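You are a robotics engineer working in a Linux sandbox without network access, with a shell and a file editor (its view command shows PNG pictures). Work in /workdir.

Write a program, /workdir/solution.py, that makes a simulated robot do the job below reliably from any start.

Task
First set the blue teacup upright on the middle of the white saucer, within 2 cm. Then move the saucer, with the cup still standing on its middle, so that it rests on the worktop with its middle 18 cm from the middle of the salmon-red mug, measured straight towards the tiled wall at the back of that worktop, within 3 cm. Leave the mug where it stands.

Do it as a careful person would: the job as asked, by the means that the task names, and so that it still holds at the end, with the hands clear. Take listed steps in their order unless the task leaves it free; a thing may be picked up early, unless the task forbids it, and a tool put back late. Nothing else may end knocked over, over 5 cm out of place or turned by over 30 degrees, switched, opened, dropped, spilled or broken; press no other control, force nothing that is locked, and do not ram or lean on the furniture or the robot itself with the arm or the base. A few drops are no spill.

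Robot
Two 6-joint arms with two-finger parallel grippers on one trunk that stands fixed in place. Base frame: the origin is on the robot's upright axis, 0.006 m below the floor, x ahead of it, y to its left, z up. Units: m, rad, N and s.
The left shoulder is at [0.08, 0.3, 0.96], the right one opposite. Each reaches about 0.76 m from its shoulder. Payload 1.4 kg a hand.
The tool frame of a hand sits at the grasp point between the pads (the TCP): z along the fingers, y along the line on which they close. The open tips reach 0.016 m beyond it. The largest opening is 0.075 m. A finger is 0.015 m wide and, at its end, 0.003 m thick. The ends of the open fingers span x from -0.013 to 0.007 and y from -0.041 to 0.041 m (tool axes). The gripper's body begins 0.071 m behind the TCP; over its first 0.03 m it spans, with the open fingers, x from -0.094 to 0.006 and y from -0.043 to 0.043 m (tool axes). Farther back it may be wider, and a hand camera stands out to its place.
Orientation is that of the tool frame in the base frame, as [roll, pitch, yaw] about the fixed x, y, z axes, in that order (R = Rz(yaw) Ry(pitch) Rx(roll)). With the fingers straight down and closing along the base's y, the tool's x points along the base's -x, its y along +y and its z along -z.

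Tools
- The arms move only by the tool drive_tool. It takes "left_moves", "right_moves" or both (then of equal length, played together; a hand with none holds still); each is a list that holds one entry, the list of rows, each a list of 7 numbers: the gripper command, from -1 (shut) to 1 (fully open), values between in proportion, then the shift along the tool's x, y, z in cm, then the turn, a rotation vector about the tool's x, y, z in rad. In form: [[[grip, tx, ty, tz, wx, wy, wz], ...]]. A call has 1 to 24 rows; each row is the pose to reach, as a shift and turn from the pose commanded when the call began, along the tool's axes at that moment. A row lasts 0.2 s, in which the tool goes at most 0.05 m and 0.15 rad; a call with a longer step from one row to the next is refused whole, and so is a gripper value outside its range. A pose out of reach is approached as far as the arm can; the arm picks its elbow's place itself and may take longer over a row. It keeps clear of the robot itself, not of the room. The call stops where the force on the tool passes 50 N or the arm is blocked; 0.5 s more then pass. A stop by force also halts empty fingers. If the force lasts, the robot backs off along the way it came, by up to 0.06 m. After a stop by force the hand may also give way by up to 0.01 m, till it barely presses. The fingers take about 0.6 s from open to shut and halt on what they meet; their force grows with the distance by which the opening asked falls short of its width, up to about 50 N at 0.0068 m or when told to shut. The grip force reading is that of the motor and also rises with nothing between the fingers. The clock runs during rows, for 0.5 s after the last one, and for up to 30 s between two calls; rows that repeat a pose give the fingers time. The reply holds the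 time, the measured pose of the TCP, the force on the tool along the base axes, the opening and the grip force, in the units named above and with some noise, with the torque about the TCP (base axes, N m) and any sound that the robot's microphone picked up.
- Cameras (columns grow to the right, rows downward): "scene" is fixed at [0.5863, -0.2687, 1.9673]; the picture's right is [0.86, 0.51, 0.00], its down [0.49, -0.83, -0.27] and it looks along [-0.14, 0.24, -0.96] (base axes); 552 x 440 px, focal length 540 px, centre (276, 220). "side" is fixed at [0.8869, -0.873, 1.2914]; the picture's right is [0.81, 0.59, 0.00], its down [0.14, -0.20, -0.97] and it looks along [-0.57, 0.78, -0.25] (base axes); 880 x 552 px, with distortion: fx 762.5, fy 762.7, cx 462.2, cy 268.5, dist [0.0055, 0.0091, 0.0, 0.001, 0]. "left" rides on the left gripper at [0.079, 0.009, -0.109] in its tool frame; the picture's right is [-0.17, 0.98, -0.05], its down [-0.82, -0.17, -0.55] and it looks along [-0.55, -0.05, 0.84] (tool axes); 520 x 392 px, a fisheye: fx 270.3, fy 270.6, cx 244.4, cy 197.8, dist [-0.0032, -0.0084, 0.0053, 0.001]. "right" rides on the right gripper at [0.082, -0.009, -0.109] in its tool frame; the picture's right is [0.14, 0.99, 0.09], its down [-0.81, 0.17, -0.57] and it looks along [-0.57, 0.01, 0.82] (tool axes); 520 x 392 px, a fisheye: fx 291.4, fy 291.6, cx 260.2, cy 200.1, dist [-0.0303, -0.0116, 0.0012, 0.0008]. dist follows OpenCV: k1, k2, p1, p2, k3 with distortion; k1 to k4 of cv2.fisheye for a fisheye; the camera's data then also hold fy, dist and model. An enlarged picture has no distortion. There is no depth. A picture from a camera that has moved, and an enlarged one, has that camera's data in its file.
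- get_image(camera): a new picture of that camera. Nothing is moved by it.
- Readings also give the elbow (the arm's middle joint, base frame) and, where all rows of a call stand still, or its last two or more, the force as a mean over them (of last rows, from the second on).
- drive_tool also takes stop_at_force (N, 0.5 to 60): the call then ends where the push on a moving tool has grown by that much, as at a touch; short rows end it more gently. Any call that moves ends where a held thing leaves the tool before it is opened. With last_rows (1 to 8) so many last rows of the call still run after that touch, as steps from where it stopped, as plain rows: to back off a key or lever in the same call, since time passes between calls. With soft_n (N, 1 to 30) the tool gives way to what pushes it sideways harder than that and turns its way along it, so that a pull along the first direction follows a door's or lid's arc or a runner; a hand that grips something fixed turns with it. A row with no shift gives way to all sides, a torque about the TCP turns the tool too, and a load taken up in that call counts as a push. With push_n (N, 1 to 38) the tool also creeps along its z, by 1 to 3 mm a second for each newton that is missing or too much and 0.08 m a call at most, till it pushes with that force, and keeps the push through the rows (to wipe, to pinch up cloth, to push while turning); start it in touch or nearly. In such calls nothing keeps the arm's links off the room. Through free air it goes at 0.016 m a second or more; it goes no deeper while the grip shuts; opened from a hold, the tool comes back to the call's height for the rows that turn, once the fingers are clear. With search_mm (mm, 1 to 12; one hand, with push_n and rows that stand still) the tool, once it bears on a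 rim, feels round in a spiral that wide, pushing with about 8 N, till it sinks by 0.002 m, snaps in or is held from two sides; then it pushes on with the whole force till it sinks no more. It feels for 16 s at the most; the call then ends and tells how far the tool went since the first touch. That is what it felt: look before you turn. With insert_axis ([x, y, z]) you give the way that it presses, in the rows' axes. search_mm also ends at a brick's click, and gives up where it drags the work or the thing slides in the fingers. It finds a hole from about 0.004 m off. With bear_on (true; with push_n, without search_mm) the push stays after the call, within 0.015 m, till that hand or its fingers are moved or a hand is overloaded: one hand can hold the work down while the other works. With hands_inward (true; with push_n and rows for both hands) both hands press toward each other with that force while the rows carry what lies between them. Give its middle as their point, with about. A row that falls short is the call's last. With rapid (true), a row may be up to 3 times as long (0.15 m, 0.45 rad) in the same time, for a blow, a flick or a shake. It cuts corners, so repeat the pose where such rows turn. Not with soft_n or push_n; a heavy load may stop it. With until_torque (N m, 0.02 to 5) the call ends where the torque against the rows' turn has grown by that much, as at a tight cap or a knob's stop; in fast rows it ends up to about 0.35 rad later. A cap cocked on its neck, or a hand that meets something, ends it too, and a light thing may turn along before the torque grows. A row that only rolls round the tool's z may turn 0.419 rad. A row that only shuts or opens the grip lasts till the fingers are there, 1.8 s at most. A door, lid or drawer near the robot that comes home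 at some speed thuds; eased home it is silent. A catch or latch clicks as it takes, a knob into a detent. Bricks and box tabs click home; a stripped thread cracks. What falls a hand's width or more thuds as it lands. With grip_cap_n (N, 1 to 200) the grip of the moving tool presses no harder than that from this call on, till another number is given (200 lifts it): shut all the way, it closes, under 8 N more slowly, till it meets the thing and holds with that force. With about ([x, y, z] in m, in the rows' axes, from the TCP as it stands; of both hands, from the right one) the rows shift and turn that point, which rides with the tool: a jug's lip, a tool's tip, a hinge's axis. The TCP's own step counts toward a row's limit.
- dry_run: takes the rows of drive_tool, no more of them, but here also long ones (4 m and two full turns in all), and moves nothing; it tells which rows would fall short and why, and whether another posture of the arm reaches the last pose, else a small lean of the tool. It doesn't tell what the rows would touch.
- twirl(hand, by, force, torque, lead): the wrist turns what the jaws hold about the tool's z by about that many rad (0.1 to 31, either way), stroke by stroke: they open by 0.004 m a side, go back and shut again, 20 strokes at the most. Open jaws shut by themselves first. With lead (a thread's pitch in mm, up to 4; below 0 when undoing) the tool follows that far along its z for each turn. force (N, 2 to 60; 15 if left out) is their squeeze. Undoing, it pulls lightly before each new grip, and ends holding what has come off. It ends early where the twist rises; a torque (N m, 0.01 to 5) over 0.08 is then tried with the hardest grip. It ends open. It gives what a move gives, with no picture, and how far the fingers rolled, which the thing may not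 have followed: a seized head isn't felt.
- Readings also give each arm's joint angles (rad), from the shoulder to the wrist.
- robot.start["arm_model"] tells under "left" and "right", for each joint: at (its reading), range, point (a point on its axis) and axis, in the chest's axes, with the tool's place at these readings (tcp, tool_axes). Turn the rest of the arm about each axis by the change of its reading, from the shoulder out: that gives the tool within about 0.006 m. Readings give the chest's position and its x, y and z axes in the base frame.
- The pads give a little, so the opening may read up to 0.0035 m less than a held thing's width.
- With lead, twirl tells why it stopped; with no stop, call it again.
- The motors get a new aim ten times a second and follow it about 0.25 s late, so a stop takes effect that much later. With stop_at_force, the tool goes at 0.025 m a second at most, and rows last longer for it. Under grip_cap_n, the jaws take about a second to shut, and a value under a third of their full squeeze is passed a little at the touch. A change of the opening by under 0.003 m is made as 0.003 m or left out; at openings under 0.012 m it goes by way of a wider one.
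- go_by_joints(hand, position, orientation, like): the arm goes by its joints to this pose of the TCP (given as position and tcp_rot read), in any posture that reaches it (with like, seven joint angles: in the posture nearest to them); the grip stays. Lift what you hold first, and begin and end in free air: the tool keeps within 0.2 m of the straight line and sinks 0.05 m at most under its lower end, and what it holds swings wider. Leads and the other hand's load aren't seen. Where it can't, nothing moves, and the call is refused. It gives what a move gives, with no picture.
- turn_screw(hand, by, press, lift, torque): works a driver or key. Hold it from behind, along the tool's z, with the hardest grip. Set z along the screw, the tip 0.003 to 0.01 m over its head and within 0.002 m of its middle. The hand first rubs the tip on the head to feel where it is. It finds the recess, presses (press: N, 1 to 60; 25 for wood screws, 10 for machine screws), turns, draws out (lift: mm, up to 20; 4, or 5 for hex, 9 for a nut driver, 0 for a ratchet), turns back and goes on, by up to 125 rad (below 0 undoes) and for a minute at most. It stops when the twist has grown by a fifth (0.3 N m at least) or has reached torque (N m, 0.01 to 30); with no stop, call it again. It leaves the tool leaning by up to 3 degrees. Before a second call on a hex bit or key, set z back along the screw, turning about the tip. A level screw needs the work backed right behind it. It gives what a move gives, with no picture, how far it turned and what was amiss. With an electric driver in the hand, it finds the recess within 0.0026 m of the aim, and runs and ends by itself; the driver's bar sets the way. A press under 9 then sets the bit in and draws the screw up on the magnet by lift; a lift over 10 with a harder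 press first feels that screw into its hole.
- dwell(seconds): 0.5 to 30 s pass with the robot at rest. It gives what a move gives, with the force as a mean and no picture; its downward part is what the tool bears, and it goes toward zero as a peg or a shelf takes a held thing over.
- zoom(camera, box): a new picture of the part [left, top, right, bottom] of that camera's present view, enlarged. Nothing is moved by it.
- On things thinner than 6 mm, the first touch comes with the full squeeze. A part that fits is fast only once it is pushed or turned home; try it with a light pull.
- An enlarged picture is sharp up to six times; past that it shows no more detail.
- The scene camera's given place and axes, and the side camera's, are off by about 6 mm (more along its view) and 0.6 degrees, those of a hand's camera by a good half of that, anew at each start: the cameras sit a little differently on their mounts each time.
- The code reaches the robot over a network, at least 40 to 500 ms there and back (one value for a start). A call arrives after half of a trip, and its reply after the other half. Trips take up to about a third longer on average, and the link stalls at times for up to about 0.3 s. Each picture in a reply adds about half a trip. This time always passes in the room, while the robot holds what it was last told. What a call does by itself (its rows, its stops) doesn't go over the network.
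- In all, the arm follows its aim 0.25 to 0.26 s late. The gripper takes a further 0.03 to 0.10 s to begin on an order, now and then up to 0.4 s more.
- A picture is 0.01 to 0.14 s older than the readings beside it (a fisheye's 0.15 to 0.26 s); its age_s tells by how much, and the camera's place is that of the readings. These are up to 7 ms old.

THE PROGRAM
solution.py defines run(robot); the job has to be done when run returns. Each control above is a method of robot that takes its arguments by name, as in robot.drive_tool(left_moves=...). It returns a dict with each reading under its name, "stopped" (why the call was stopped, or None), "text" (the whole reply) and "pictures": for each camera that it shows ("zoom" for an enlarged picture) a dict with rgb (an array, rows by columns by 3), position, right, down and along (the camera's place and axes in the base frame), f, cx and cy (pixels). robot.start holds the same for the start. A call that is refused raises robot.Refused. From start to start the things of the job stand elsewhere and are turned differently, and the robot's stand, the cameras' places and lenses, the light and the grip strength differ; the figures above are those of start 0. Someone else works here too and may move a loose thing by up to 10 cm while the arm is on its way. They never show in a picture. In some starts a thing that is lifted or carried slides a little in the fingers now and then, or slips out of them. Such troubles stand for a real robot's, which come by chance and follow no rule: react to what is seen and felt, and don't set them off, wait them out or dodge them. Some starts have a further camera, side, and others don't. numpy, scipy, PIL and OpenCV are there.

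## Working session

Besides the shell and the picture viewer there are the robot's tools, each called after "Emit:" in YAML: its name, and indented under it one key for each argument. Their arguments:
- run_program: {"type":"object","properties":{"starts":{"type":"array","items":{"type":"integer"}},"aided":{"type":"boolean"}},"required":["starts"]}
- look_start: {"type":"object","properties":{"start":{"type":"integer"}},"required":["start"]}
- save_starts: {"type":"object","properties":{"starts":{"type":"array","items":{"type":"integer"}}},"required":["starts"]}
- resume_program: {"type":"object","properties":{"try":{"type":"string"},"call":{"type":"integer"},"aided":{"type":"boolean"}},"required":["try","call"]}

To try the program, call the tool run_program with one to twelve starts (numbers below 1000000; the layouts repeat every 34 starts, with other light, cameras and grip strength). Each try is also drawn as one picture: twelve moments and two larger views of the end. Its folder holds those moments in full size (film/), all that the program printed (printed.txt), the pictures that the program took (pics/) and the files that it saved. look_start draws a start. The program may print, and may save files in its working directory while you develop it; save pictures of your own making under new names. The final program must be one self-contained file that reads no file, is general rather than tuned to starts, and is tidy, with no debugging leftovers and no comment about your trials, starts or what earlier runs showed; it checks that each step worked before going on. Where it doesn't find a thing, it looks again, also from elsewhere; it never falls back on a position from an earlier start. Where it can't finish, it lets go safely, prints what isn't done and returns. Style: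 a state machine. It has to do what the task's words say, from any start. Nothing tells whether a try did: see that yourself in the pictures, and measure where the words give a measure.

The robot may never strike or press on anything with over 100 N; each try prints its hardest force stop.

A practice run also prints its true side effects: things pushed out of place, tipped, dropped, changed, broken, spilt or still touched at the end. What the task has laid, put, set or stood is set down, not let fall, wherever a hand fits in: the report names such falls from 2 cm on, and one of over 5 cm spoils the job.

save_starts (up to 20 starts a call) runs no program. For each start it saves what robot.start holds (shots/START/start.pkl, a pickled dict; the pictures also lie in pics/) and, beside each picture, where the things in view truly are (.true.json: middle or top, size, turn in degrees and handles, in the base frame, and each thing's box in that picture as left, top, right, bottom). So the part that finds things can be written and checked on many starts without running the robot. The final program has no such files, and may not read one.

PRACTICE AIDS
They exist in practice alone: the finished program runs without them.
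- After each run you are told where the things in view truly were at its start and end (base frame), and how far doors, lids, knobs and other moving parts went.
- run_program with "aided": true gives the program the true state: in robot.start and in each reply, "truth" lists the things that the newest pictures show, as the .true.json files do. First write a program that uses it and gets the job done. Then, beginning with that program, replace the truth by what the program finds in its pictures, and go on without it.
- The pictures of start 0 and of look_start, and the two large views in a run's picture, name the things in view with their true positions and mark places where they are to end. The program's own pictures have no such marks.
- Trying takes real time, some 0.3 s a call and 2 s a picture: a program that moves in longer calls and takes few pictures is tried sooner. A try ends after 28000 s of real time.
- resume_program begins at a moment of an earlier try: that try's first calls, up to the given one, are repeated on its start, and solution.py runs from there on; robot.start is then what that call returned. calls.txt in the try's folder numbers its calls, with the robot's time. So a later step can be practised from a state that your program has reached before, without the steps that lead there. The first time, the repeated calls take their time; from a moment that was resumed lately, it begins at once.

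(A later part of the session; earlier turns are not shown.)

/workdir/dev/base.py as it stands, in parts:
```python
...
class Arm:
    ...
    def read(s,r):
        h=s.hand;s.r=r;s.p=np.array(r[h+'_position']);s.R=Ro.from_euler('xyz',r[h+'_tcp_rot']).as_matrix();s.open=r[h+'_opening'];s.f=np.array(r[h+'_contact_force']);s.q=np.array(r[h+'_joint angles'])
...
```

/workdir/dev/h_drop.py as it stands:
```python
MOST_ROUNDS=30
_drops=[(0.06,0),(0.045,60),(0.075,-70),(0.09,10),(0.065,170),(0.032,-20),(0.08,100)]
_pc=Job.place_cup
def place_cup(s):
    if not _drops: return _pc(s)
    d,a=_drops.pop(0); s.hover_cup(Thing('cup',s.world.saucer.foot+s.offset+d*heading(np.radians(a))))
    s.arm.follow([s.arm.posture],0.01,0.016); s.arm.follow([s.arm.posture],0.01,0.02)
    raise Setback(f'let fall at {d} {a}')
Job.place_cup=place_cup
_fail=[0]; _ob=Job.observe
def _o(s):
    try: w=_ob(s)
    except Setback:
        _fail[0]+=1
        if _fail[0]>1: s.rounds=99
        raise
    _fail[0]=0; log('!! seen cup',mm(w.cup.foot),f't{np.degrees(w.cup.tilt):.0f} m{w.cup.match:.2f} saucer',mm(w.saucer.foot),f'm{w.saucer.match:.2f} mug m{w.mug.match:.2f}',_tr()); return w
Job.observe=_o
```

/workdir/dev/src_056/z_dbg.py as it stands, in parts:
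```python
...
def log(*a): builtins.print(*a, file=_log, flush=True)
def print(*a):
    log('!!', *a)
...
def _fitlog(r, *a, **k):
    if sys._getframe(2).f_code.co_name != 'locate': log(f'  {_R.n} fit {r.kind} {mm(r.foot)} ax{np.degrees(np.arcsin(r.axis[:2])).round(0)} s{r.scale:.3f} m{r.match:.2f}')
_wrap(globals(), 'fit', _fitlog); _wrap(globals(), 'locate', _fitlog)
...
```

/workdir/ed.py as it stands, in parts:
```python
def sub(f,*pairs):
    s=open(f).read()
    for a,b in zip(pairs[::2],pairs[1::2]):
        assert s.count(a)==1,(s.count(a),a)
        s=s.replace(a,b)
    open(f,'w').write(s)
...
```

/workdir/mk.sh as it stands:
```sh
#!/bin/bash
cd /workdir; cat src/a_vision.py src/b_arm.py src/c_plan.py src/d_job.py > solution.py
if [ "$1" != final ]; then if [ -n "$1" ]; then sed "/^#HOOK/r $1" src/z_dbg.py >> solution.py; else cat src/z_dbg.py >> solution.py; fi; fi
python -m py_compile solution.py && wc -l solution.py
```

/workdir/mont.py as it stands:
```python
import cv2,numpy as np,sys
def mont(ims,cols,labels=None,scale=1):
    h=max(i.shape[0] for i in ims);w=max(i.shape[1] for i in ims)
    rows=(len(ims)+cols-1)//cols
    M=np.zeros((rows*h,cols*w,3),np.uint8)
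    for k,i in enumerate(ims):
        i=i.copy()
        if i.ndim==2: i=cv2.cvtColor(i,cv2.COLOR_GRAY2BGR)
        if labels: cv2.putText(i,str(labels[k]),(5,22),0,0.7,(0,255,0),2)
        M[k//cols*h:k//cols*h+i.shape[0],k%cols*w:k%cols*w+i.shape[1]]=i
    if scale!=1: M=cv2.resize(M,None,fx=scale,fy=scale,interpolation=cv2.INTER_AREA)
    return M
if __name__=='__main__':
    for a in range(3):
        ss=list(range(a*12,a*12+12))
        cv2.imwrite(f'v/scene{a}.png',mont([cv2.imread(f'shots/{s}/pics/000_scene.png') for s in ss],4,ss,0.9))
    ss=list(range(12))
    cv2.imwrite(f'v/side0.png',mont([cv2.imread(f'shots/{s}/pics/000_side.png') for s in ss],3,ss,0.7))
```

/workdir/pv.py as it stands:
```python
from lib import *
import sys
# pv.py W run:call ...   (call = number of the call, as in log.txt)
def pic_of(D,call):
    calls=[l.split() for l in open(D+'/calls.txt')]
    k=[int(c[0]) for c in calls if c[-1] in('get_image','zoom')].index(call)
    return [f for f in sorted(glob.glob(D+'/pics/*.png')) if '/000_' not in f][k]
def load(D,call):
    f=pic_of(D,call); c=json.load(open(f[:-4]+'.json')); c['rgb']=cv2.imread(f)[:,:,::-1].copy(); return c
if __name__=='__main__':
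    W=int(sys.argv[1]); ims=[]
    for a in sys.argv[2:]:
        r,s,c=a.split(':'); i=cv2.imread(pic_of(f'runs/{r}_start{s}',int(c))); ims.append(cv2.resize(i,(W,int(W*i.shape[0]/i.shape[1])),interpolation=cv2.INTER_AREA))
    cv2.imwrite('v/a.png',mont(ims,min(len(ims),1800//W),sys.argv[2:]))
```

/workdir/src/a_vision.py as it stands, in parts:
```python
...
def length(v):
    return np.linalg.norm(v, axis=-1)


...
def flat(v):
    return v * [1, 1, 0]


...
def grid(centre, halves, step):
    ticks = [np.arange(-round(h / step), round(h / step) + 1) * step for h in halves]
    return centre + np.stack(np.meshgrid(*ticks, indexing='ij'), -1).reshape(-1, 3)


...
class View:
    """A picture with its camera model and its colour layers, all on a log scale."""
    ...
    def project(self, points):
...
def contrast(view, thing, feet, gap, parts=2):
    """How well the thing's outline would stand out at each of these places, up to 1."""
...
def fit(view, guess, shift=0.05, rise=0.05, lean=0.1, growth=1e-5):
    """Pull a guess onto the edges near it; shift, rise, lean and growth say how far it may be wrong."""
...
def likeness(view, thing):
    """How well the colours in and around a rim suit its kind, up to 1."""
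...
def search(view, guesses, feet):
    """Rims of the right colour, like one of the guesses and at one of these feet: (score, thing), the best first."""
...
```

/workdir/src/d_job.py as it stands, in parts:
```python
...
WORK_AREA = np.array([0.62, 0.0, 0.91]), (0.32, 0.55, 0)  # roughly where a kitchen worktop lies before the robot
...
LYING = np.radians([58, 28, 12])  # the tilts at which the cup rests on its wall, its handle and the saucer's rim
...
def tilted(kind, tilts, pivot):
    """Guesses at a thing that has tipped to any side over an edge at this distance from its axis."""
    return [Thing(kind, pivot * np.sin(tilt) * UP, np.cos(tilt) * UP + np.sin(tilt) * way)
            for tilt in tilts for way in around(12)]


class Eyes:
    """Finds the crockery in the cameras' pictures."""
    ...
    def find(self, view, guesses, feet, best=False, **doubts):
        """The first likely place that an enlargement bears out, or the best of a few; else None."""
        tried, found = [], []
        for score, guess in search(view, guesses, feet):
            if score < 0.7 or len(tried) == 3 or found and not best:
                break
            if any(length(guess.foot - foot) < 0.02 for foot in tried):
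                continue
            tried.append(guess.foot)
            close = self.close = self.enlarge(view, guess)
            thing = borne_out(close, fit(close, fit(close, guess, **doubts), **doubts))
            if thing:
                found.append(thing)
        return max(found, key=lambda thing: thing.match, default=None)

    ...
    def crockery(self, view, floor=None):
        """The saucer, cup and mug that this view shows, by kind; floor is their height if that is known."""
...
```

```bash
cd /workdir && cat > t32.py <<'E'
from pv import *
import time
for f in 'a_vision b_arm c_plan d_job'.split(): exec(open(f'src/{f}.py').read())
np.set_printoptions(precision=3,suppress=True,linewidth=200)
def ld(f):
    c=json.load(open(f[:-4]+'.json')); c['rgb']=cv2.imread(f)[:,:,::-1].copy(); return c
v=View(ld('runs/060_start272/pics/080_scene.png'),'scene')
feet=grid(np.array([.62,0,.935]),WORK_AREA[1],.004)
t=time.time(); F=search(v,tilted('cup',LYING,0.024),feet); print(time.time()-t,len(F))
for i,(s,g) in enumerate(F):
    near=length(flat(g.mouth-[.6,-.13,0]))<0.04
    if i<6 or near and s>0.75: print(i,near,round(s,2),g.foot,g.axis,'rim',contrast(v,g,g.foot[None],.003,1),'all',contrast(v,g,g.foot[None],.003),'like',round(likeness(v,g),2),'fit',round(fit(v,g,rise=.005,lean=.3).match,2))
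c=v.camera['rgb']; p=v.project(np.array([.58,-.135,.96])).astype(int)
cv2.imwrite('v/a.png',cv2.resize(c[p[1]-50:p[1]+50,p[0]-60:p[0]+60,::-1],None,fx=5,fy=5,interpolation=cv2.INTER_CUBIC))
E
python t32.py; grep -lE 't(2[0-9]|[3-9][0-9]) S' runs/*/log.txt
```

```text
2.9556429386138916 432
0 False 1.16 [0.6   0.204 0.946] [0.235 0.407 0.883] rim [0.656] all [0.447] like 1.0 fit 0.23
1 False 1.14 [0.664 0.22  0.955] [-0.734  0.424  0.53 ] rim [0.644] all [0.489] like 1.0 fit 0.35
2 False 1.09 [0.596 0.2   0.955] [0.    0.848 0.53 ] rim [0.59] all [0.366] like 1.0 fit 0.32
3 False 1.09 [0.596 0.292 0.955] [ 0.424 -0.734  0.53 ] rim [0.586] all [0.381] like 1.0 fit 0.36
4 False 1.05 [0.648 0.2   0.955] [-0.424  0.734  0.53 ] rim [0.57] all [0.419] like 0.97 fit 0.42
5 True 1.04 [ 0.548 -0.144  0.955] [0.848 0.    0.53 ] rim [0.557] all [0.562] like 0.97 fit 0.71
runs/009_start10/log.txt
runs/009_start20/log.txt
runs/010_start20/log.txt
runs/010_start23/log.txt
runs/010_start26/log.txt
runs/014_start14/log.txt
runs/014_start23/log.txt
runs/014_start26/log.txt
runs/019_start14/log.txt
runs/023_start23/log.txt
runs/023_start26/log.txt
runs/024_start2/log.txt
runs/024_start3/log.txt
runs/024_start5/log.txt
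runs/024_start7/log.txt
runs/024_start8/log.txt
runs/024_start9/log.txt
runs/025_start0/log.txt
runs/025_start10/log.txt
runs/025_start11/log.txt
runs/025_start13/log.txt
runs/025_start14/log.txt
runs/025_start16/log.txt
runs/025_start17/log.txt
runs/025_start18/log.txt
runs/025_start20/log.txt
runs/028_start14/log.txt
runs/028_start17/log.txt
runs/028_start19/log.txt
runs/028_start21/log.txt
runs/028_start22/log.txt
runs/028_start24/log.txt
runs/028_start25/log.txt
runs/028_start27/log.txt
runs/029_start21/log.txt
runs/029_start25/log.txt
runs/029_start28/log.txt
runs/029_start29/log.txt
runs/029_start30/log.txt
runs/029_start32/log.txt
runs/029_start33/log.txt
runs/030_start5/log.txt
runs/031_start19/log.txt
runs/031_start5/log.txt
runs/032_start123/log.txt
runs/032_start157/log.txt
runs/032_start21/log.txt
runs/033_start123/log.txt
runs/033_start157/log.txt
runs/033_start21/log.txt
runs/034_start0/log.txt
runs/034_start12/log.txt
runs/034_start2/log.txt
runs/034_start5/log.txt
runs/034_start9/log.txt
runs/036_start2/log.txt
runs/037_start2/log.txt
runs/038_start2/log.txt
runs/041_start216/log.txt
runs/041_start218/log.txt
runs/044_start29/log.txt
runs/044_start3/log.txt
runs/045_start0/log.txt
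runs/045_start14/log.txt
runs/045_start3/log.txt
runs/045_start8/log.txt
runs/046_start30/log.txt
runs/050_start3401/log.txt
runs/050_start3412/log.txt
runs/050_start3435/log.txt
runs/050_start3466/log.txt
runs/052_start261/log.txt
runs/055_start259/log.txt
runs/055_start261/log.txt
runs/057_start272/log.txt
runs/059_start272/log.txt
runs/060_start272/log.txt
```

View /workdir/v/a.png

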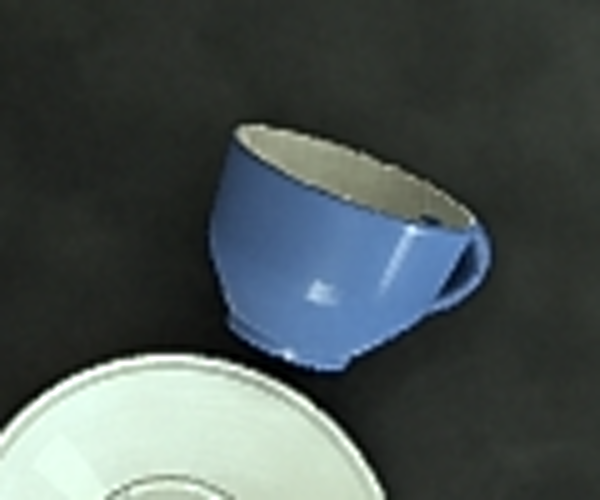

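```bash
cd /workdir && cat ed.py && python - <<'E'
from ed import *
sub(D,'''        tried, found = [], []
        for score, guess in search(view, guesses, feet):
            if score < 0.7 or len(tried) == 3 or found and not best:
                break
''','''        likely = [guess for score, guess in search(view, guesses, feet) if score >= 0.7]
        if best:
            likely = sorted(likely[:50], key=lambda guess: -fit(view, guess, **doubts).match)
        tried, found = [], []
        for guess in likely:
            if len(tried) == 3 or found and not best:
                break
''')
E
grep -n "def zoom" -A8 t*.py lib.py | head -40
```

```text
def sub(f,*pairs):
    s=open(f).read()
    for a,b in zip(pairs[::2],pairs[1::2]):
        assert s.count(a)==1,(s.count(a),a)
        s=s.replace(a,b)
    open(f,'w').write(s)
def cut(f,start,end,new):
    s=open(f).read(); i=s.index(start); j=s.index(end,i+1) if end else len(s)
    open(f,'w').write(s[:i]+new+s[j:])
A,B,C,D=['src/'+n+'.py' for n in 'a_vision b_arm c_plan d_job'.split()]
t26.py:8:    def zoom(s,**k): s.n+=1; return {'pictures':{'zoom':load(D,s.n)}}
t26.py-9-r=R(); J=Job(r)
t26.py-10-for n in (3,44): r.n=n; W=J.world=J.observe(); print(W.edge,W.saucer.foot,W.back,W.goal,np.degrees(bearing(W.cup.handle)),np.degrees(bearing(W.mug.handle)))
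t26.py-11-h,s,l,way=plan_slide(W); print(h,s,l)
t26.py-12-tw=np.radians(np.arange(-100,101,10)); cells=np.linspace(W.saucer.foot,W.goal,8)[:,None]
t26.py-13-np.set_printoptions(precision=1)
t26.py-14-ca,ch=slide_costs(W,'right',1,SAUCER_LEANS[0],tw,cells)
t26.py-15-for t,r_ in zip(tw,ca[...,0]):
t26.py-16-    if np.isfinite(r_).any(): print('  ',round(np.degrees(t)),r_)
```

```bash
cd /workdir && cat > t33.py <<'E'
from pv import *
import re,time,os
for f in 'a_vision b_arm c_plan d_job'.split(): exec(open(f'src/{f}.py').read())
np.set_printoptions(precision=3,suppress=True,linewidth=200)
def ld(f):
    c=json.load(open(f[:-4]+'.json')); c['rgb']=cv2.imread(f)[:,:,::-1].copy(); return c
class R:
    def __init__(s,c): s.c=c; s.start={'pictures':{'scene':c}}
    def zoom(s,camera,box):
        c=dict(s.c); l,t,r,b=box; k=c['rgb'].shape[1]/(r-l)
        c['rgb']=cv2.resize(c['rgb'][t:b,l:r],None,fx=k,fy=k,interpolation=cv2.INTER_CUBIC); c.update(f=c['f']*k,cx=(c['cx']-l)*k,cy=(c['cy']-t)*k); c.pop('fy',None)
        return {'pictures':{'zoom':c}}
A=[]
for f in sorted(glob.glob('runs/0*/log.txt')):
    D=f[:-8]; L=open(f).read().split('\n'); last=None; S=sorted(glob.glob(D+'/pics/*_scene.png')); seen=set()
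    calls=open(D+'/calls.txt').read().strip().split('\n')
    k=int(calls[-1].split()[0])-max([int(m) for m in re.findall(r'^  (\d+) ',open(f).read(),re.M)] or [0]) if calls[0] else 0
    for l in L:
        m=re.search(r'T\[(.*?)\]y\S+?t(\d+) S\[(.*?)\]y\S+?t(\d+)',l)
        if m: last=m
        if l.startswith('== survey') and last and (int(last[2])>9 or int(last[4])>9) and last[0] not in seen:
            n=int(l.split()[3])+1+k; p=[s for s in S if abs(int(os.path.basename(s)[:3])-n)<=1]
            if p: A.append((p[0],last[0])); seen.add(last[0])
def case(a):
    e=Eyes(R(ld(a[0]))); t=time.time(); T=e.crockery(e.scene); c=T.get('cup')
    return a[0],a[1],c and ((c.foot+c.mouth)/2,round(np.degrees(c.tilt)),round(c.match,2)),sorted(T),round(time.time()-t,1)
from multiprocessing import Pool
with Pool(2) as p:
    for r in p.imap(case,A): print(*r)
E
timeout 570 python t33.py
```

```text
runs/036_start2/pics/160_scene.png T[664 -60 938]y-120t27 S[527 -71 916]y-94t0 (array([ 0.656, -0.094,  0.963]), 31, 0.86) ['cup', 'mug', 'saucer'] 5.8
runs/037_start2/pics/160_scene.png T[664 -60 938]y-120t27 S[527 -71 916]y-94t0 (array([ 0.657, -0.094,  0.963]), 31, 0.87) ['cup', 'mug', 'saucer'] 5.7
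runs/044_start3/pics/166_scene.png T[  7617 -23785 -59990]y72t97 S[ 507 -114  921]y55t0 None ['mug', 'saucer'] 4.0
runs/058_start272/pics/375_scene.png T[ 549 -130  948]y-64t8 S[ 482 -124  938]y-29t25 (array([ 0.55 , -0.142,  0.976]), 0, 0.58) ['cup', 'mug', 'saucer'] 7.6
```

```bash
cd /workdir && python - <<'E'
s=open('t33.py').read()
i=s.index('A=[]'); j=s.index('def case')
s=s[:i]+"A=[(f,'') for r in ('045','046','059','060') for f in sorted(glob.glob(f'runs/{r}*/pics/*_scene.png')) if '/000_' not in f]\nprint(len(A))\n"+s[j:]
s=s.replace("for r in p.imap(case,A): print(*r)","for r in p.imap(case,A):\n        if len(r[3])<3 or r[2][1]>9: print(*r,flush=True)")
open('t34.py','w').write(s)
E
timeout 570 python t34.py; ./mk.sh dev/h_drop.py; tail -3 runs/060*/calls.txt; grep -n get_image runs/060*/calls.txt | head -20
```

```text
60
runs/045_start8/pics/060_scene.png  (array([ 0.661, -0.005,  0.966]), 41, 0.89) ['cup', 'mug', 'saucer'] 3.2
runs/059_start272/pics/106_scene.png  (array([ 0.547, -0.132,  0.989]), 58, 0.72) ['cup', 'mug', 'saucer'] 5.5
runs/060_start272/pics/080_scene.png  (array([ 0.569, -0.139,  0.989]), 58, 0.75) ['cup', 'mug', 'saucer'] 5.4
runs/060_start272/pics/116_scene.png  (array([ 0.568, -0.139,  0.99 ]), 58, 0.78) ['cup', 'mug', 'saucer'] 5.6
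1345 solution.py
122 195.5 s zoom
123 196.9 s zoom
124 198.6 s go_by_joints
3:3 3.1 s get_image
9:9 14.9 s get_image
11:11 17.6 s get_image
20:20 32.9 s get_image
26:26 45.4 s get_image
27:27 45.9 s get_image
28:28 46.3 s get_image
31:31 48.7 s get_image
42:42 68.5 s get_image
44:44 71.2 s get_image
52:52 83.5 s get_image
55:55 87.8 s get_image
63:63 103.5 s get_image
73:73 114.0 s get_image
84:84 133.5 s get_image
94:94 151.5 s get_image
104:104 161.9 s get_image
115:115 181.0 s get_image
```

```bash
cd /workdir && sed -i 's/_drops=\[(0.06,0),/_drops=[/' dev/h_drop.py && ./mk.sh dev/h_drop.py; sed -n 58,64p runs/060*/calls.txt
```

```text
1345 solution.py
58 93.8 s drive_tool
59 96.1 s drive_tool
60 98.1 s drive_tool
61 101.6 s drive_tool
62 103.2 s go_by_joints
63 103.5 s get_image
64 104.2 s zoom
```

Emit:
resume_program:
  try: "060_start272"
  call: 62
  aided: true

```text
start 272: the program ran to its end; ended at 260 s after 90 calls; force stops 0; side effects: none; picture: runs/061_start272/film.png
truly, at the start (base frame, m): teacup middle [0.66, -0.175, 0.946], turned -86.0 degrees; saucer middle [0.477, -0.122, 0.925], turned -28.0 degrees; deep worktop top [0.881, -0.154, 0.916], turned -97.0 degrees; lid middle [0.403, -0.345, 1.01], turned -160.0 degrees; spice jar middle [0.403, -0.345, 0.965], turned -160.0 degrees; squash bottle middle [0.545, 0.195, 1.029], turned -151.0 degrees; squash bottle cap middle [0.545, 0.195, 1.139], turned -151.0 degrees; mug middle [0.473, 0.029, 0.961], turned 83.0 degrees; teaspoon middle [0.571, -0.545, 0.923], turned 34.0 degrees; top drawer unit drawer middle [0.526, -0.446, 0.784], slid to 0.0 (shut 0.0, open 0.475); trivet middle [0.61, -0.384, 0.924], turned -37.0 degrees
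truly, at the end (base frame, m): teacup middle [0.649, 0.021, 0.953], turned 59.0 degrees; saucer middle [0.646, 0.003, 0.925], turned 8.0 degrees; deep worktop top [0.881, -0.154, 0.916], turned -97.0 degrees; lid middle [0.403, -0.345, 1.01], turned -160.0 degrees; spice jar middle [0.403, -0.345, 0.965], turned -160.0 degrees; squash bottle middle [0.545, 0.195, 1.029], turned -151.0 degrees; squash bottle cap middle [0.545, 0.195, 1.139], turned -151.0 degrees; mug middle [0.468, 0.042, 0.961], turned 80.0 degrees; trivet middle [0.61, -0.384, 0.924], turned -37.0 degrees; top drawer unit drawer middle [0.526, -0.446, 0.784], slid to 0.0 (shut 0.0, open 0.475); teaspoon middle [0.571, -0.545, 0.923], turned 34.0 degrees
truly, parts that move: top drawer unit drawer slides from 0 (shut) to 475 (open) mm: 0 at the start, 0 to 0 on the way, 0 at the end; second drawer unit drawer slides from 0 (shut) to 475 (open) mm: 0 at the start, 0 to 0 on the way, 0 at the end
```

```bash
cd /workdir && grep -E '!!|Error' runs/061*/log.txt | cut -c1-220; grep -vE 'search|fit mug' runs/061*/log.txt | head -75 | cut -c1-150
```

```text
!! seen cup [ 547 -139  959] t58 m0.93 saucer [ 462 -129  935] m1.00 mug m0.75 T[ 576 -129  944]y-71t58 S[ 462 -120  925]y-30t0
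!! place_cup: let fall at 0.045 60
!! seen cup [498 -66 935] t0 m0.57 saucer [ 471 -118  935] m0.79 mug m0.69 T[495 -58 950]y-56t8 S[ 462 -114  938]y-33t25
!! carry_cup: stopped in row 9 (right hand): the held thing left the tool; the commanded pose is now the measured one
!! seen cup [ 457 -123  942] t0 m0.94 saucer [ 454 -132  935] m0.97 mug m0.81 T[ 457 -114  953]y19t0 S[ 454 -123  925]y-31t0
!! seen cup [640   2 942] t0 m0.91 saucer [644  -7 935] m0.96 mug m0.80 T[642  10 953]y59t0 S[646   3 925]y8t0
!! Done: the cup stands on the saucer, and the saucer behind the mug.
!! END cup [-4  7] t0 saucer [ 4 10] t=257.5
== survey call 2 t=106.5 
  4 fit saucer [ 462 -129  935] ax[0. 0.] s1.000 m1.00
  4 fit saucer [ 462 -129  935] ax[0. 0.] s1.000 m1.00
  4 fit cup [457 -96 941] ax[-0. -1.] s1.000 m0.15
  5 fit cup [612 248 935] ax[-0.  0.] s1.000 m0.10
  5 fit cup [613 249 935] ax[ 0. -0.] s1.000 m0.09
  6 fit cup [713 280 935] ax[0. 0.] s0.998 m0.12
  6 fit cup [714 279 935] ax[0. 0.] s0.995 m0.12
  7 fit cup [717 342 935] ax[-0.  0.] s1.001 m0.18
  7 fit cup [717 343 935] ax[0. 0.] s1.000 m0.19
  7 fit cup [599 203 947] ax[13. 23.] s1.000 m0.24
  7 fit cup [665 220 956] ax[-44.  28.] s0.999 m0.33
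  7 fit cup [596 199 956] ax[-8. 51.] s1.001 m0.33
  7 fit cup [596 294 956] ax[ 23. -47.] s1.000 m0.26
  7 fit cup [ 549 -139  956] ax[57. -1.] s1.003 m0.71
  7 fit cup [598 204 947] ax[-8. 34.] s1.000 m0.32
  7 fit cup [660 214 956] ax[-38.  33.] s1.001 m0.39
  7 fit cup [623 220 947] ax[-34.   3.] s0.999 m0.17
  7 fit cup [595 213 940] ax[18.  8.] s1.000 m0.29
  7 fit cup [592 261 947] ax[ -2. -37.] s0.999 m0.20
  7 fit cup [ 458 -130  956] ax[ 24. -41.] s1.000 m0.29
  7 fit cup [603 241 947] ax[  7. -22.] s1.000 m0.18
  7 fit cup [667 224 956] ax[-69.   1.] s0.999 m0.33
  7 fit cup [632 162 956] ax[-50.  23.] s1.000 m0.35
  7 fit cup [672 260 956] ax[-52. -31.] s1.001 m0.30
  7 fit cup [595 213 940] ax[19.  8.] s1.000 m0.29
  7 fit cup [597 284 956] ax[ -5. -57.] s1.000 m0.29
  7 fit cup [915   3 956] ax[-28.  43.] s1.000 m0.23
  7 fit cup [636 295 956] ax[ -8. -62.] s1.000 m0.42
  7 fit cup [822  37 947] ax[24. 16.] s1.000 m0.35
  7 fit cup [610 205 940] ax[ 9. 21.] s1.000 m0.21
  7 fit cup [670 237 956] ax[-55.  16.] s1.003 m0.35
  7 fit cup [ 459 -128  956] ax[27. 42.] s1.001 m0.34
  7 fit cup [606 241 947] ax[  4. -23.] s1.000 m0.23
  7 fit cup [662 276 956] ax[-60. -17.] s1.001 m0.24
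  7 fit cup [585 220 941] ax[-11.  -1.] s1.001 m0.13
  7 fit cup [656 227 947] ax[-42.  -5.] s1.000 m0.22
  7 fit cup [615 262 940] ax[ -4. -10.] s1.000 m0.22
  7 fit cup [647 207 947] ax[-21.  31.] s1.001 m0.48
  7 fit cup [612 261 941] ax[ -2. -10.] s1.001 m0.23
  7 fit cup [590 281 947] ax[ 21. -27.] s1.000 m0.26
  7 fit cup [644 281 946] ax[-30. -26.] s0.998 m0.22
  7 fit cup [647 269 946] ax[-34. -14.] s0.999 m0.24
  7 fit cup [874 100 956] ax[  3. -56.] s1.000 m0.23
  7 fit cup [644 262 940] ax[-29.  -7.] s0.999 m0.26
  7 fit cup [601 213 940] ax[-14.  13.] s1.000 m0.11
  7 fit cup [628 233 956] ax[58. -3.] s1.000 m0.57
  7 fit cup [822  37 947] ax[24. 16.] s1.000 m0.36
  7 fit cup [ 462 -129  947] ax[44. 11.] s1.001 m0.32
  7 fit cup [ 555 -192  956] ax[-56.  32.] s1.001 m0.28
  7 fit cup [803 314 956] ax[-52. -32.] s0.999 m0.29
  7 fit cup [ 462 -130  947] ax[ 42. -15.] s1.001 m0.30
  7 fit cup [645 252 947] ax[-34.   3.] s0.999 m0.22
  7 fit cup [592 211 947] ax[19.  8.] s1.000 m0.26
  7 fit cup [621 176 956] ax[-1. 59.] s1.000 m0.27
  7 fit cup [865 -14 956] ax[ 6. 51.] s1.000 m0.25
  7 fit cup [ 461 -128  947] ax[35. 30.] s1.000 m0.33
  7 fit cup [766 275 955] ax[-53. -27.] s0.999 m0.29
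  7 fit cup [648 207 947] ax[-22.  31.] s1.001 m0.47
  7 fit cup [580 257 940] ax[ 17. -34.] s0.999 m0.23
  8 fit cup [ 548 -139  958] ax[58. -1.] s1.009 m0.88
  8 fit cup [ 547 -139  959] ax[58. -1.] s1.013 m0.93
  9 fit cup [627 234 957] ax[59. -3.] s1.003 m0.39
  9 fit cup [627 234 957] ax[59. -3.] s1.007 m0.38
  10 fit cup [645 208 946] ax[-20.  30.] s0.998 m0.25
  10 fit cup [651 210 947] ax[-25.  30.] s1.000 m0.24
!! seen cup [ 547 -139  959] t58 m0.93 saucer [ 462 -129  935] m1.00 mug m0.75 T[ 576 -129  944]y-71t58 S[ 462 -120  925]y-30t0
== reach_for_cup call 11 t=106.5 
  13 go [ 574 -150 1090] err[-1  3 -1] b30 e0.22 L0.0 o0.0496 T[ 576 -129  944]y-71t58 S[ 462 -120  925]y-30t0
== pinch_cup call 13 t=124.8 ('right', -1, 10, 0)
  14 fit cup [ 545 -130  939] ax[59. -1.] s1.000 m0.86
  15 go [ 565 -140 1023] err[-2 -3 -3] b20 e0.30 L0.0 o0.0496 T[ 576 -129  944]y-71t58 S[ 462 -120  925]y-30t0
  16 fit cup [ 546 -127  937] ax[60. -1.] s1.000 m0.88
  17 go [ 568 -135 1025] err[ 0 -1  0] b21 e0.25 L0.0 o0.0496 T[ 576 -129  944]y-71t58 S[ 462 -120  925]y-30t0
  18 go [ 559 -130  988] err[ 0 -1 -3] b17 e0.44 L0.0 o0.0496 T[ 576 -129  944]y-71t58 S[ 462 -120  925]y-30t0
```

View /workdir/runs/061_start272/film.png

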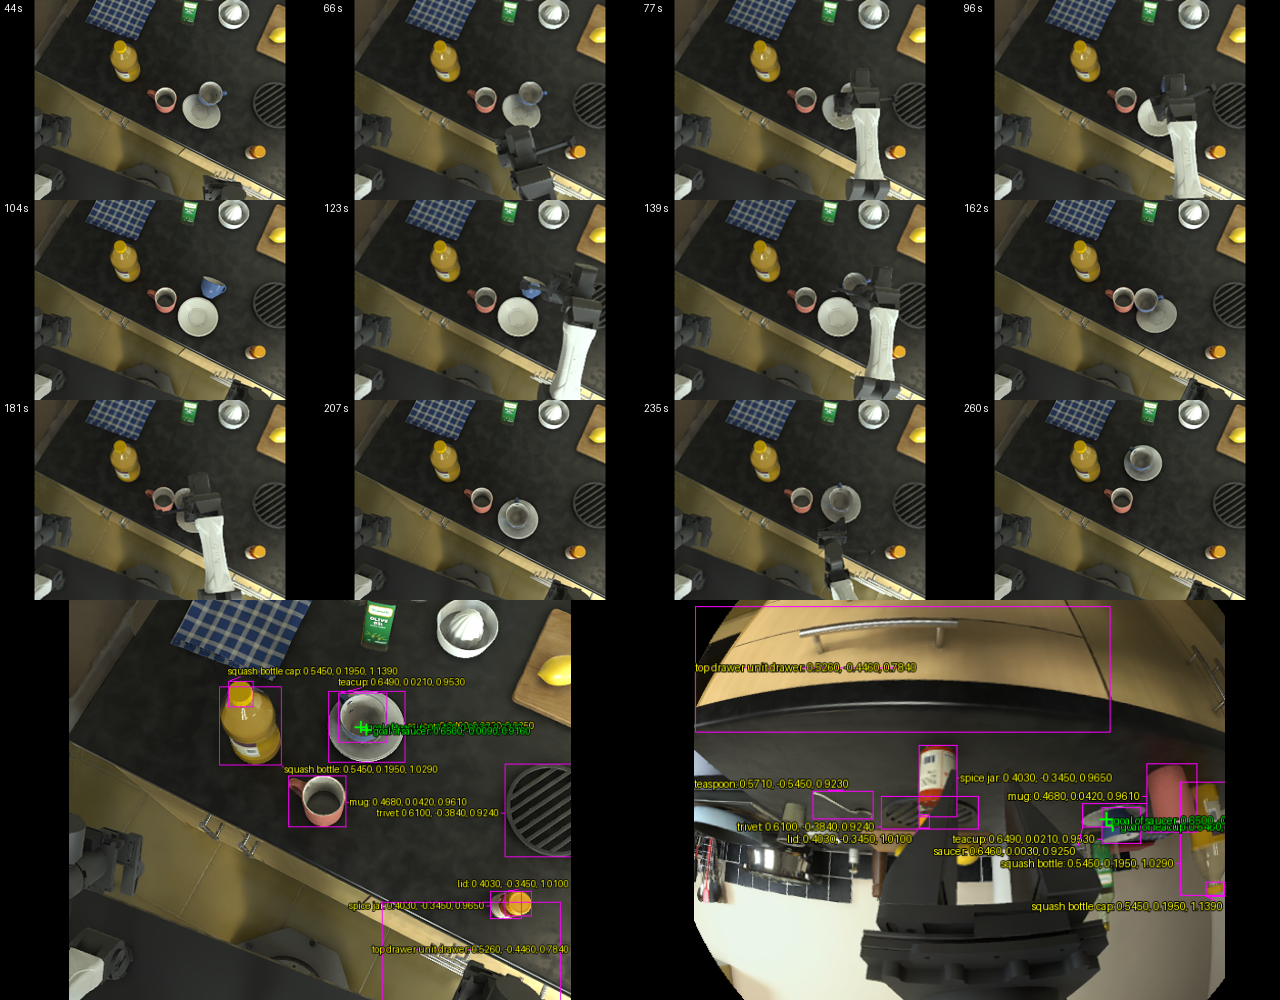

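```bash
cd /workdir && awk '/seen cup \[498/{f=1} f' runs/061*/log.txt | grep -vE 'search|fit mug' | head -28 | cut -c1-170; ls runs/061*/pics | grep -E 'right.png|left.png' | tr '\n' ' '; sed -i "s/if sys._getframe(2).f_code.co_name != 'locate'/if sys._getframe(2).f_code.co_name not in ('locate', '<lambda>')/" src/z_dbg.py
```

```text
!! seen cup [498 -66 935] t0 m0.57 saucer [ 471 -118  935] m0.79 mug m0.69 T[495 -58 950]y-56t8 S[ 462 -114  938]y-33t25
== reach_for_cup call 43 t=161.3 
  44 go [ 450  -81 1068] err[-2 -1 -1] b16 e0.60 L0.0 o0.0295 T[495 -58 950]y-56t8 S[ 462 -114  938]y-33t25
== pinch_cup call 44 t=178.0 ('right', -1, 25, 0)
  45 fit cup [486 -64 919] ax[6. 6.] s1.000 m0.70
  46 go [ 450  -69 1011] err[-1  0 -2] b9 e0.61 L0.0 o0.0325 T[495 -58 950]y-56t8 S[ 462 -114  938]y-33t25
  47 fit cup [487 -62 919] ax[7. 7.] s1.000 m0.55
  48 go [ 453  -65 1010] err[ 0  1 -2] b9 e0.61 L0.0 o0.0325 T[495 -58 950]y-56t8 S[ 462 -114  938]y-33t25
  49 go [453 -67 977] err[ 0  1 -1] b5 e0.64 L0.0 o0.0325 T[495 -58 950]y-56t8 S[ 462 -114  938]y-33t25
  50 shut7 [453 -68 974] o0.0061 T[492 -56 951]y-50t3 S[ 461 -115  937]y-31t23
  51 shut15 [453 -68 974] o0.0059 T[492 -55 951]y-50t2 S[ 460 -115  937]y-31t22
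  52 shut30 [453 -68 974] o0.0057 T[492 -55 951]y-50t2 S[ 460 -115  937]y-32t22
== carry_cup call 52 t=190.3 
  53 go [ 445  -71 1003] err[-2  0 -5] b8 e0.70 L1.5 o0.0047 T[484 -56 975]y-46t2 S[ 455 -121  925]y-30t0
  54 go [ 446  -70 1006] err[-1  1 -1] b9 e0.69 L2.8 o0.0047 T[485 -56 979]y-46t2 S[ 455 -121  925]y-30t0
  55 fit cup [486 -55 947] ax[-0. -2.] s1.000 m0.70
     TEXT ['stopped in row 9 (right hand): the held thing left the tool; the commanded pose is now the measured one']
!! carry_cup: stopped in row 9 (right hand): the held thing left the tool; the commanded pose is now the measured one
== let_go call 56 t=197.9 
  57 go [ 438 -138 1019] err[0 0 0] b14 e0.87 L0.0 o0.0319 T[ 457 -114  953]y19t0 S[ 454 -123  925]y-31t0
  58 go [ 438 -136 1064] err[0 0 0] b15 e0.61 L0.0 o0.0319 T[ 457 -114  953]y19t0 S[ 454 -123  925]y-31t0
== withdraw call 58 t=201.9 
  59 go [ 223 -209 1047] err[-1  0  0] b30 e1.83 L0.0 o0.0319 T[ 457 -114  953]y19t0 S[ 454 -123  925]y-31t0
== survey call 60 t=206.4 
  62 fit saucer [ 454 -132  935] ax[-0.  0.] s1.000 m0.97
  62 fit saucer [ 454 -132  935] ax[-0.  0.] s1.000 m0.97
  62 fit cup [ 457 -123  942] ax[-0. -0.] s1.012 m0.94
!! seen cup [ 457 -123  942] t0 m0.94 saucer [ 454 -132  935] m0.97 mug m0.81 T[ 457 -114  953]y19t0 S[ 454 -123  925]y-31t0
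083_left.png 084_right.png 100_right.png 102_right.png 112_right.png 115_right.png 136_right.png 139_right.png 148_right.png 160_right.png 163_right.png 167_right.png 
```

```bash
cd /workdir && sed -i 's/^_drops=.*/_drops=[(0.075,-20),(0.09,10),(0.032,-20),(0.05,170),(0.06,0)]/' dev/h_drop.py && ./mk.sh dev/h_drop.py; grep -E 'fit mug' runs/061*/log.txt
```

```text
1345 solution.py
  11 fit mug [470   2 935] ax[0. 0.] s0.977 m0.71
  11 fit mug [470   2 935] ax[0. 0.] s0.975 m0.75
  43 fit mug [468  10 935] ax[0. 0.] s0.961 m0.69
  43 fit mug [468  10 935] ax[0. 0.] s0.961 m0.69
  63 fit mug [464  15 935] ax[0. 0.] s0.975 m0.74
  63 fit mug [464  15 935] ax[0. 0.] s0.973 m0.81
  87 fit mug [464  15 935] ax[-0.  0.] s0.974 m0.76
  87 fit mug [464  15 935] ax[-0.  0.] s0.973 m0.80
```

Emit:
run_program:
  starts: [0,8,14]
  aided: true

```text
start 0: the program ran to its end; ended at 205 s after 131 calls; force stops 0; side effects: teacup was let fall 2 cm into its place; picture: runs/062_start0/film.png
truly, at the start (base frame, m): teacup middle [0.66, -0.175, 0.946], turned -86.0 degrees; saucer middle [0.477, -0.122, 0.925], turned -28.0 degrees; deep worktop top [0.881, -0.154, 0.916], turned -97.0 degrees; lid middle [0.403, -0.345, 1.01], turned -160.0 degrees; spice jar middle [0.403, -0.345, 0.965], turned -160.0 degrees; squash bottle middle [0.545, 0.195, 1.029], turned -151.0 degrees; squash bottle cap middle [0.545, 0.195, 1.139], turned -151.0 degrees; mug middle [0.473, 0.029, 0.961], turned 83.0 degrees; teaspoon middle [0.571, -0.545, 0.923], turned 34.0 degrees; top drawer unit drawer middle [0.526, -0.446, 0.784], slid to 0.0 (shut 0.0, open 0.475); trivet middle [0.61, -0.384, 0.924], turned -37.0 degrees
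truly, at the end (base frame, m): teacup middle [0.665, -0.003, 0.953], turned -4.0 degrees; saucer middle [0.647, -0.003, 0.925], turned 4.0 degrees; deep worktop top [0.881, -0.154, 0.916], turned -97.0 degrees; lid middle [0.403, -0.345, 1.01], turned -160.0 degrees; spice jar middle [0.403, -0.345, 0.965], turned -160.0 degrees; squash bottle middle [0.545, 0.195, 1.029], turned -151.0 degrees; squash bottle cap middle [0.545, 0.195, 1.139], turned -151.0 degrees; mug middle [0.473, 0.029, 0.961], turned 83.0 degrees; trivet middle [0.61, -0.384, 0.924], turned -37.0 degrees; top drawer unit drawer middle [0.526, -0.446, 0.784], slid to 0.0 (shut 0.0, open 0.475); teaspoon middle [0.571, -0.545, 0.923], turned 34.0 degrees
truly, parts that move: top drawer unit drawer slides from 0 (shut) to 475 (open) mm: 0 at the start, 0 to 0 on the way, 0 at the end; second drawer unit drawer slides from 0 (shut) to 475 (open) mm: 0 at the start, 0 to 0 on the way, 0 at the end

start 8: the program ran to its end; ended at 121 s after 71 calls; force stops 0; side effects: none; picture: runs/062_start8/film.png
truly, at the start (base frame, m): teacup middle [0.686, 0.004, 0.938], turned -89.0 degrees; saucer middle [0.511, -0.061, 0.917], turned -16.0 degrees; deep worktop top [0.902, -0.02, 0.907], turned -90.0 degrees; mug middle [0.489, 0.219, 0.956], turned 90.0 degrees; box grater middle [0.535, 0.416, 1.025], turned -94.0 degrees; top drawer unit drawer middle [0.583, -0.352, 0.776], slid to 0.0 (shut 0.0, open 0.475); second drawer unit drawer middle [0.583, -0.352, 0.632], slid to 0.0 (shut 0.0, open 0.475); left crockery cupboard door middle [0.386, 0.445, 0.508], turned to 0.0 degrees (shut 0.0, open 108.0); trivet middle [0.718, -0.234, 0.916], turned -94.0 degrees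; right crockery cupboard door middle [0.386, 0.116, 0.508], turned to 0.0 degrees (shut 0.0, open 108.0); juice glass middle [0.675, -0.545, 0.948], turned -70.0 degrees
truly, at the end (base frame, m): teacup middle [0.676, 0.194, 0.944], turned -79.0 degrees; saucer middle [0.674, 0.199, 0.917], turned 13.0 degrees; deep worktop top [0.902, -0.02, 0.907], turned -90.0 degrees; mug middle [0.489, 0.219, 0.956], turned 90.0 degrees; box grater middle [0.535, 0.416, 1.025], turned -94.0 degrees; top drawer unit drawer middle [0.583, -0.352, 0.776], slid to 0.0 (shut 0.0, open 0.475)
truly, parts that move: top drawer unit drawer slides from 0 (shut) to 475 (open) mm: 0 at the start, 0 to 0 on the way, 0 at the end; second drawer unit drawer slides from 0 (shut) to 475 (open) mm: 0 at the start, 0 to 0 on the way, 0 at the end; left crockery cupboard door turns from 0 (shut) to 108 (open) degrees: 0 at the start, 0 to 0 on the way, 0 at the end; right crockery cupboard door turns from 0 (shut) to 108 (open) degrees: 0 at the start, 0 to 0 on the way, 0 at the end

start 14: the program ran to its end; ended at 318 s after 180 calls; force stops 0; side effects: teacup was let fall 2 cm into its place; picture: runs/062_start14/film.png
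truly, at the start (base frame, m): teacup middle [0.741, -0.053, 0.948], turned -100.0 degrees; saucer middle [0.494, -0.103, 0.927], turned 53.0 degrees; deep worktop top [0.895, -0.044, 0.917], turned -85.0 degrees; top drawer unit drawer middle [0.604, -0.4, 0.786], slid to 0.0 (shut 0.0, open 0.475); mug middle [0.441, 0.18, 0.965], turned 95.0 degrees; trivet middle [0.69, -0.36, 0.926], turned -32.0 degrees; second drawer unit drawer middle [0.604, -0.4, 0.642], slid to 0.0 (shut 0.0, open 0.475)
truly, at the end (base frame, m): teacup middle [0.62, 0.17, 0.954], turned -51.0 degrees; saucer middle [0.62, 0.178, 0.927], turned 85.0 degrees; deep worktop top [0.895, -0.044, 0.917], turned -85.0 degrees; mug middle [0.441, 0.18, 0.965], turned 95.0 degrees
truly, parts that move: top drawer unit drawer slides from 0 (shut) to 475 (open) mm: 0 at the start, 0 to 0 on the way, 0 at the end; second drawer unit drawer slides from 0 (shut) to 475 (open) mm: 0 at the start, 0 to 0 on the way, 0 at the end; right crockery cupboard door turns from 0 (shut) to 108 (open) degrees: 0 at the start, 0 to 0 on the way, 0 at the end
```

```bash
cd /workdir && for s in 0 8 14; do echo "-- $s"; grep -E '!!|Error' runs/062_start$s/log.txt | cut -c1-190; done
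```

```text
-- 0
!! seen cup [ 668 -157  912] t0 m0.72 saucer [ 488 -119  912] m1.00 mug m0.83 T[ 659 -162  946]y-86t0 S[ 477 -122  925]y-28t0
!! pinch_cup: the cup is not where it was
!! seen cup [705 -97 912] t0 m0.67 saucer [ 488 -119  912] m1.00 mug m0.80 T[ 697 -102  946]y-86t0 S[ 477 -122  925]y-28t0
!! place_cup: let fall at 0.075 -20
!! seen cup [ 590 -176  936] t58 m0.88 saucer [ 486 -117  912] m1.00 mug m0.80 T[ 604 -190  944]y-97t58 S[ 475 -120  925]y-26t0
!! place_cup: let fall at 0.09 10
!! seen cup [ 608 -117  936] t57 m0.93 saucer [ 486 -117  912] m1.00 mug m0.82 T[ 625 -124  944]y-82t58 S[ 475 -120  925]y-26t0
!! place_cup: let fall at 0.032 -20
!! seen cup [ 491 -120  918] t0 m0.99 saucer [ 486 -117  912] m1.00 mug m0.82 T[ 480 -122  953]y-33t0 S[ 475 -120  925]y-26t0
!! seen cup [660   3 918] t0 m0.92 saucer [654   2 912] m0.96 mug m0.82 T[652  -2 953]y-4t0 S[647  -3 925]y4t0
!! Done: the cup stands on the saucer, and the saucer behind the mug.
!! END cup [5 1] t0 saucer [-2  8] t=203.4
-- 8
!! seen cup [686  15 910] t0 m0.95 saucer [513 -61 909] m1.00 mug m0.81 T[686  17 938]y-89t0 S[511 -61 917]y-16t0
!! pinch_cup: the cup is not where it was
!! seen cup [708  63 910] t0 m0.95 saucer [513 -61 909] m1.00 mug m0.81 T[707  66 938]y-89t0 S[511 -61 917]y-16t0
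!! place_cup: let fall at 0.075 -20
!! seen cup [516 -55 915] t0 m0.90 saucer [513 -61 909] m1.00 mug m0.81 T[515 -54 944]y-109t0 S[511 -61 917]y-16t0
!! seen cup [675 203 916] t0 m1.00 saucer [675 196 909] m0.90 mug m0.82 T[674 207 944]y-79t0 S[674 199 917]y13t0
!! Done: the cup stands on the saucer, and the saucer behind the mug.
!! END cup [0 8] t0 saucer [ 5 -1] t=119.7
-- 14
!! seen cup [749 -44 907] t0 m0.91 saucer [ 502 -105  907] m1.00 mug m0.83 T[743 -40 948]y-100t0 S[ 494 -103  927]y53t0
!! pinch_cup: the cup is not where it was
!! seen cup [680 -56 907] t0 m0.78 saucer [ 502 -105  907] m1.00 mug m0.83 T[673 -53 948]y-100t0 S[ 494 -103  927]y53t0
!! place_cup: let fall at 0.075 -20
!! seen cup [ 629 -131  930] t58 m0.92 saucer [ 501 -105  907] m1.00 mug m0.81 T[ 643 -144  946]y-108t58 S[ 494 -103  927]y54t0
!! place_cup: let fall at 0.09 10
!! seen cup [643 -88 930] t57 m0.91 saucer [ 500 -106  907] m1.00 mug m0.82 T[658 -97 946]y-102t58 S[ 493 -103  927]y54t0
!! place_cup: let fall at 0.032 -20
!! seen cup [ 514 -102  913] t0 m0.87 saucer [ 501 -106  907] m1.00 mug m0.80 T[507 -99 954]y-148t0 S[ 493 -103  927]y54t0
!! place_cup: let fall at 0.05 170
!! seen cup [ 487 -102  913] t0 m0.83 saucer [ 501 -106  907] m0.85 mug m0.82 T[479 -99 954]y-104t0 S[ 493 -103  927]y54t0
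!! place_cup: let fall at 0.06 0
!! seen cup [ 495 -101  913] t0 m0.84 saucer [ 501 -106  907] m1.00 mug m0.82 T[486 -98 954]y-82t0 S[ 493 -104  927]y55t0
!! seen cup [619 176 913] t0 m0.93 saucer [627 174 907] m0.93 mug m0.80 T[612 180 954]y-51t0 S[620 178 927]y85t0
!! Done: the cup stands on the saucer, and the saucer behind the mug.
!! END cup [-8  2] t0 saucer [-2  1] t=315.9
```

```bash
cd /workdir && ./mk.sh final && cp -r src dev/src_063 && awk 'length>120{print FILENAME": "FNR}' solution.py; (python -m pyflakes solution.py || true) 2>&1 | head; grep -nE 'open\(|truth|runs/|start [0-9]|debug|TODO|import ' solution.py; python - <<'E'
import ast,re,collections
s=open('solution.py').read(); t=ast.parse(s)
names=[n.name for n in ast.walk(t) if isinstance(n,(ast.FunctionDef,ast.ClassDef))]+[n.id for a in t.body if isinstance(a,ast.Assign) for n in ast.walk(a) if isinstance(n,ast.Name) and isinstance(n.ctx,ast.Store)]
print('unused:',[n for n in names if len(re.findall(r'\b'+n+r'\b',s))<2])
E
md5sum solution.py
```

```text
1270 solution.py
python3.13: No module named pyflakes
2:from dataclasses import dataclass, field, replace
4:import cv2
5:import numpy as np
6:from scipy import ndimage, sparse
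7:from scipy.sparse.csgraph import dijkstra
8:from scipy.spatial.transform import Rotation
unused: []
b9c713abac6008aea34811c5f42a12d6  solution.py
```

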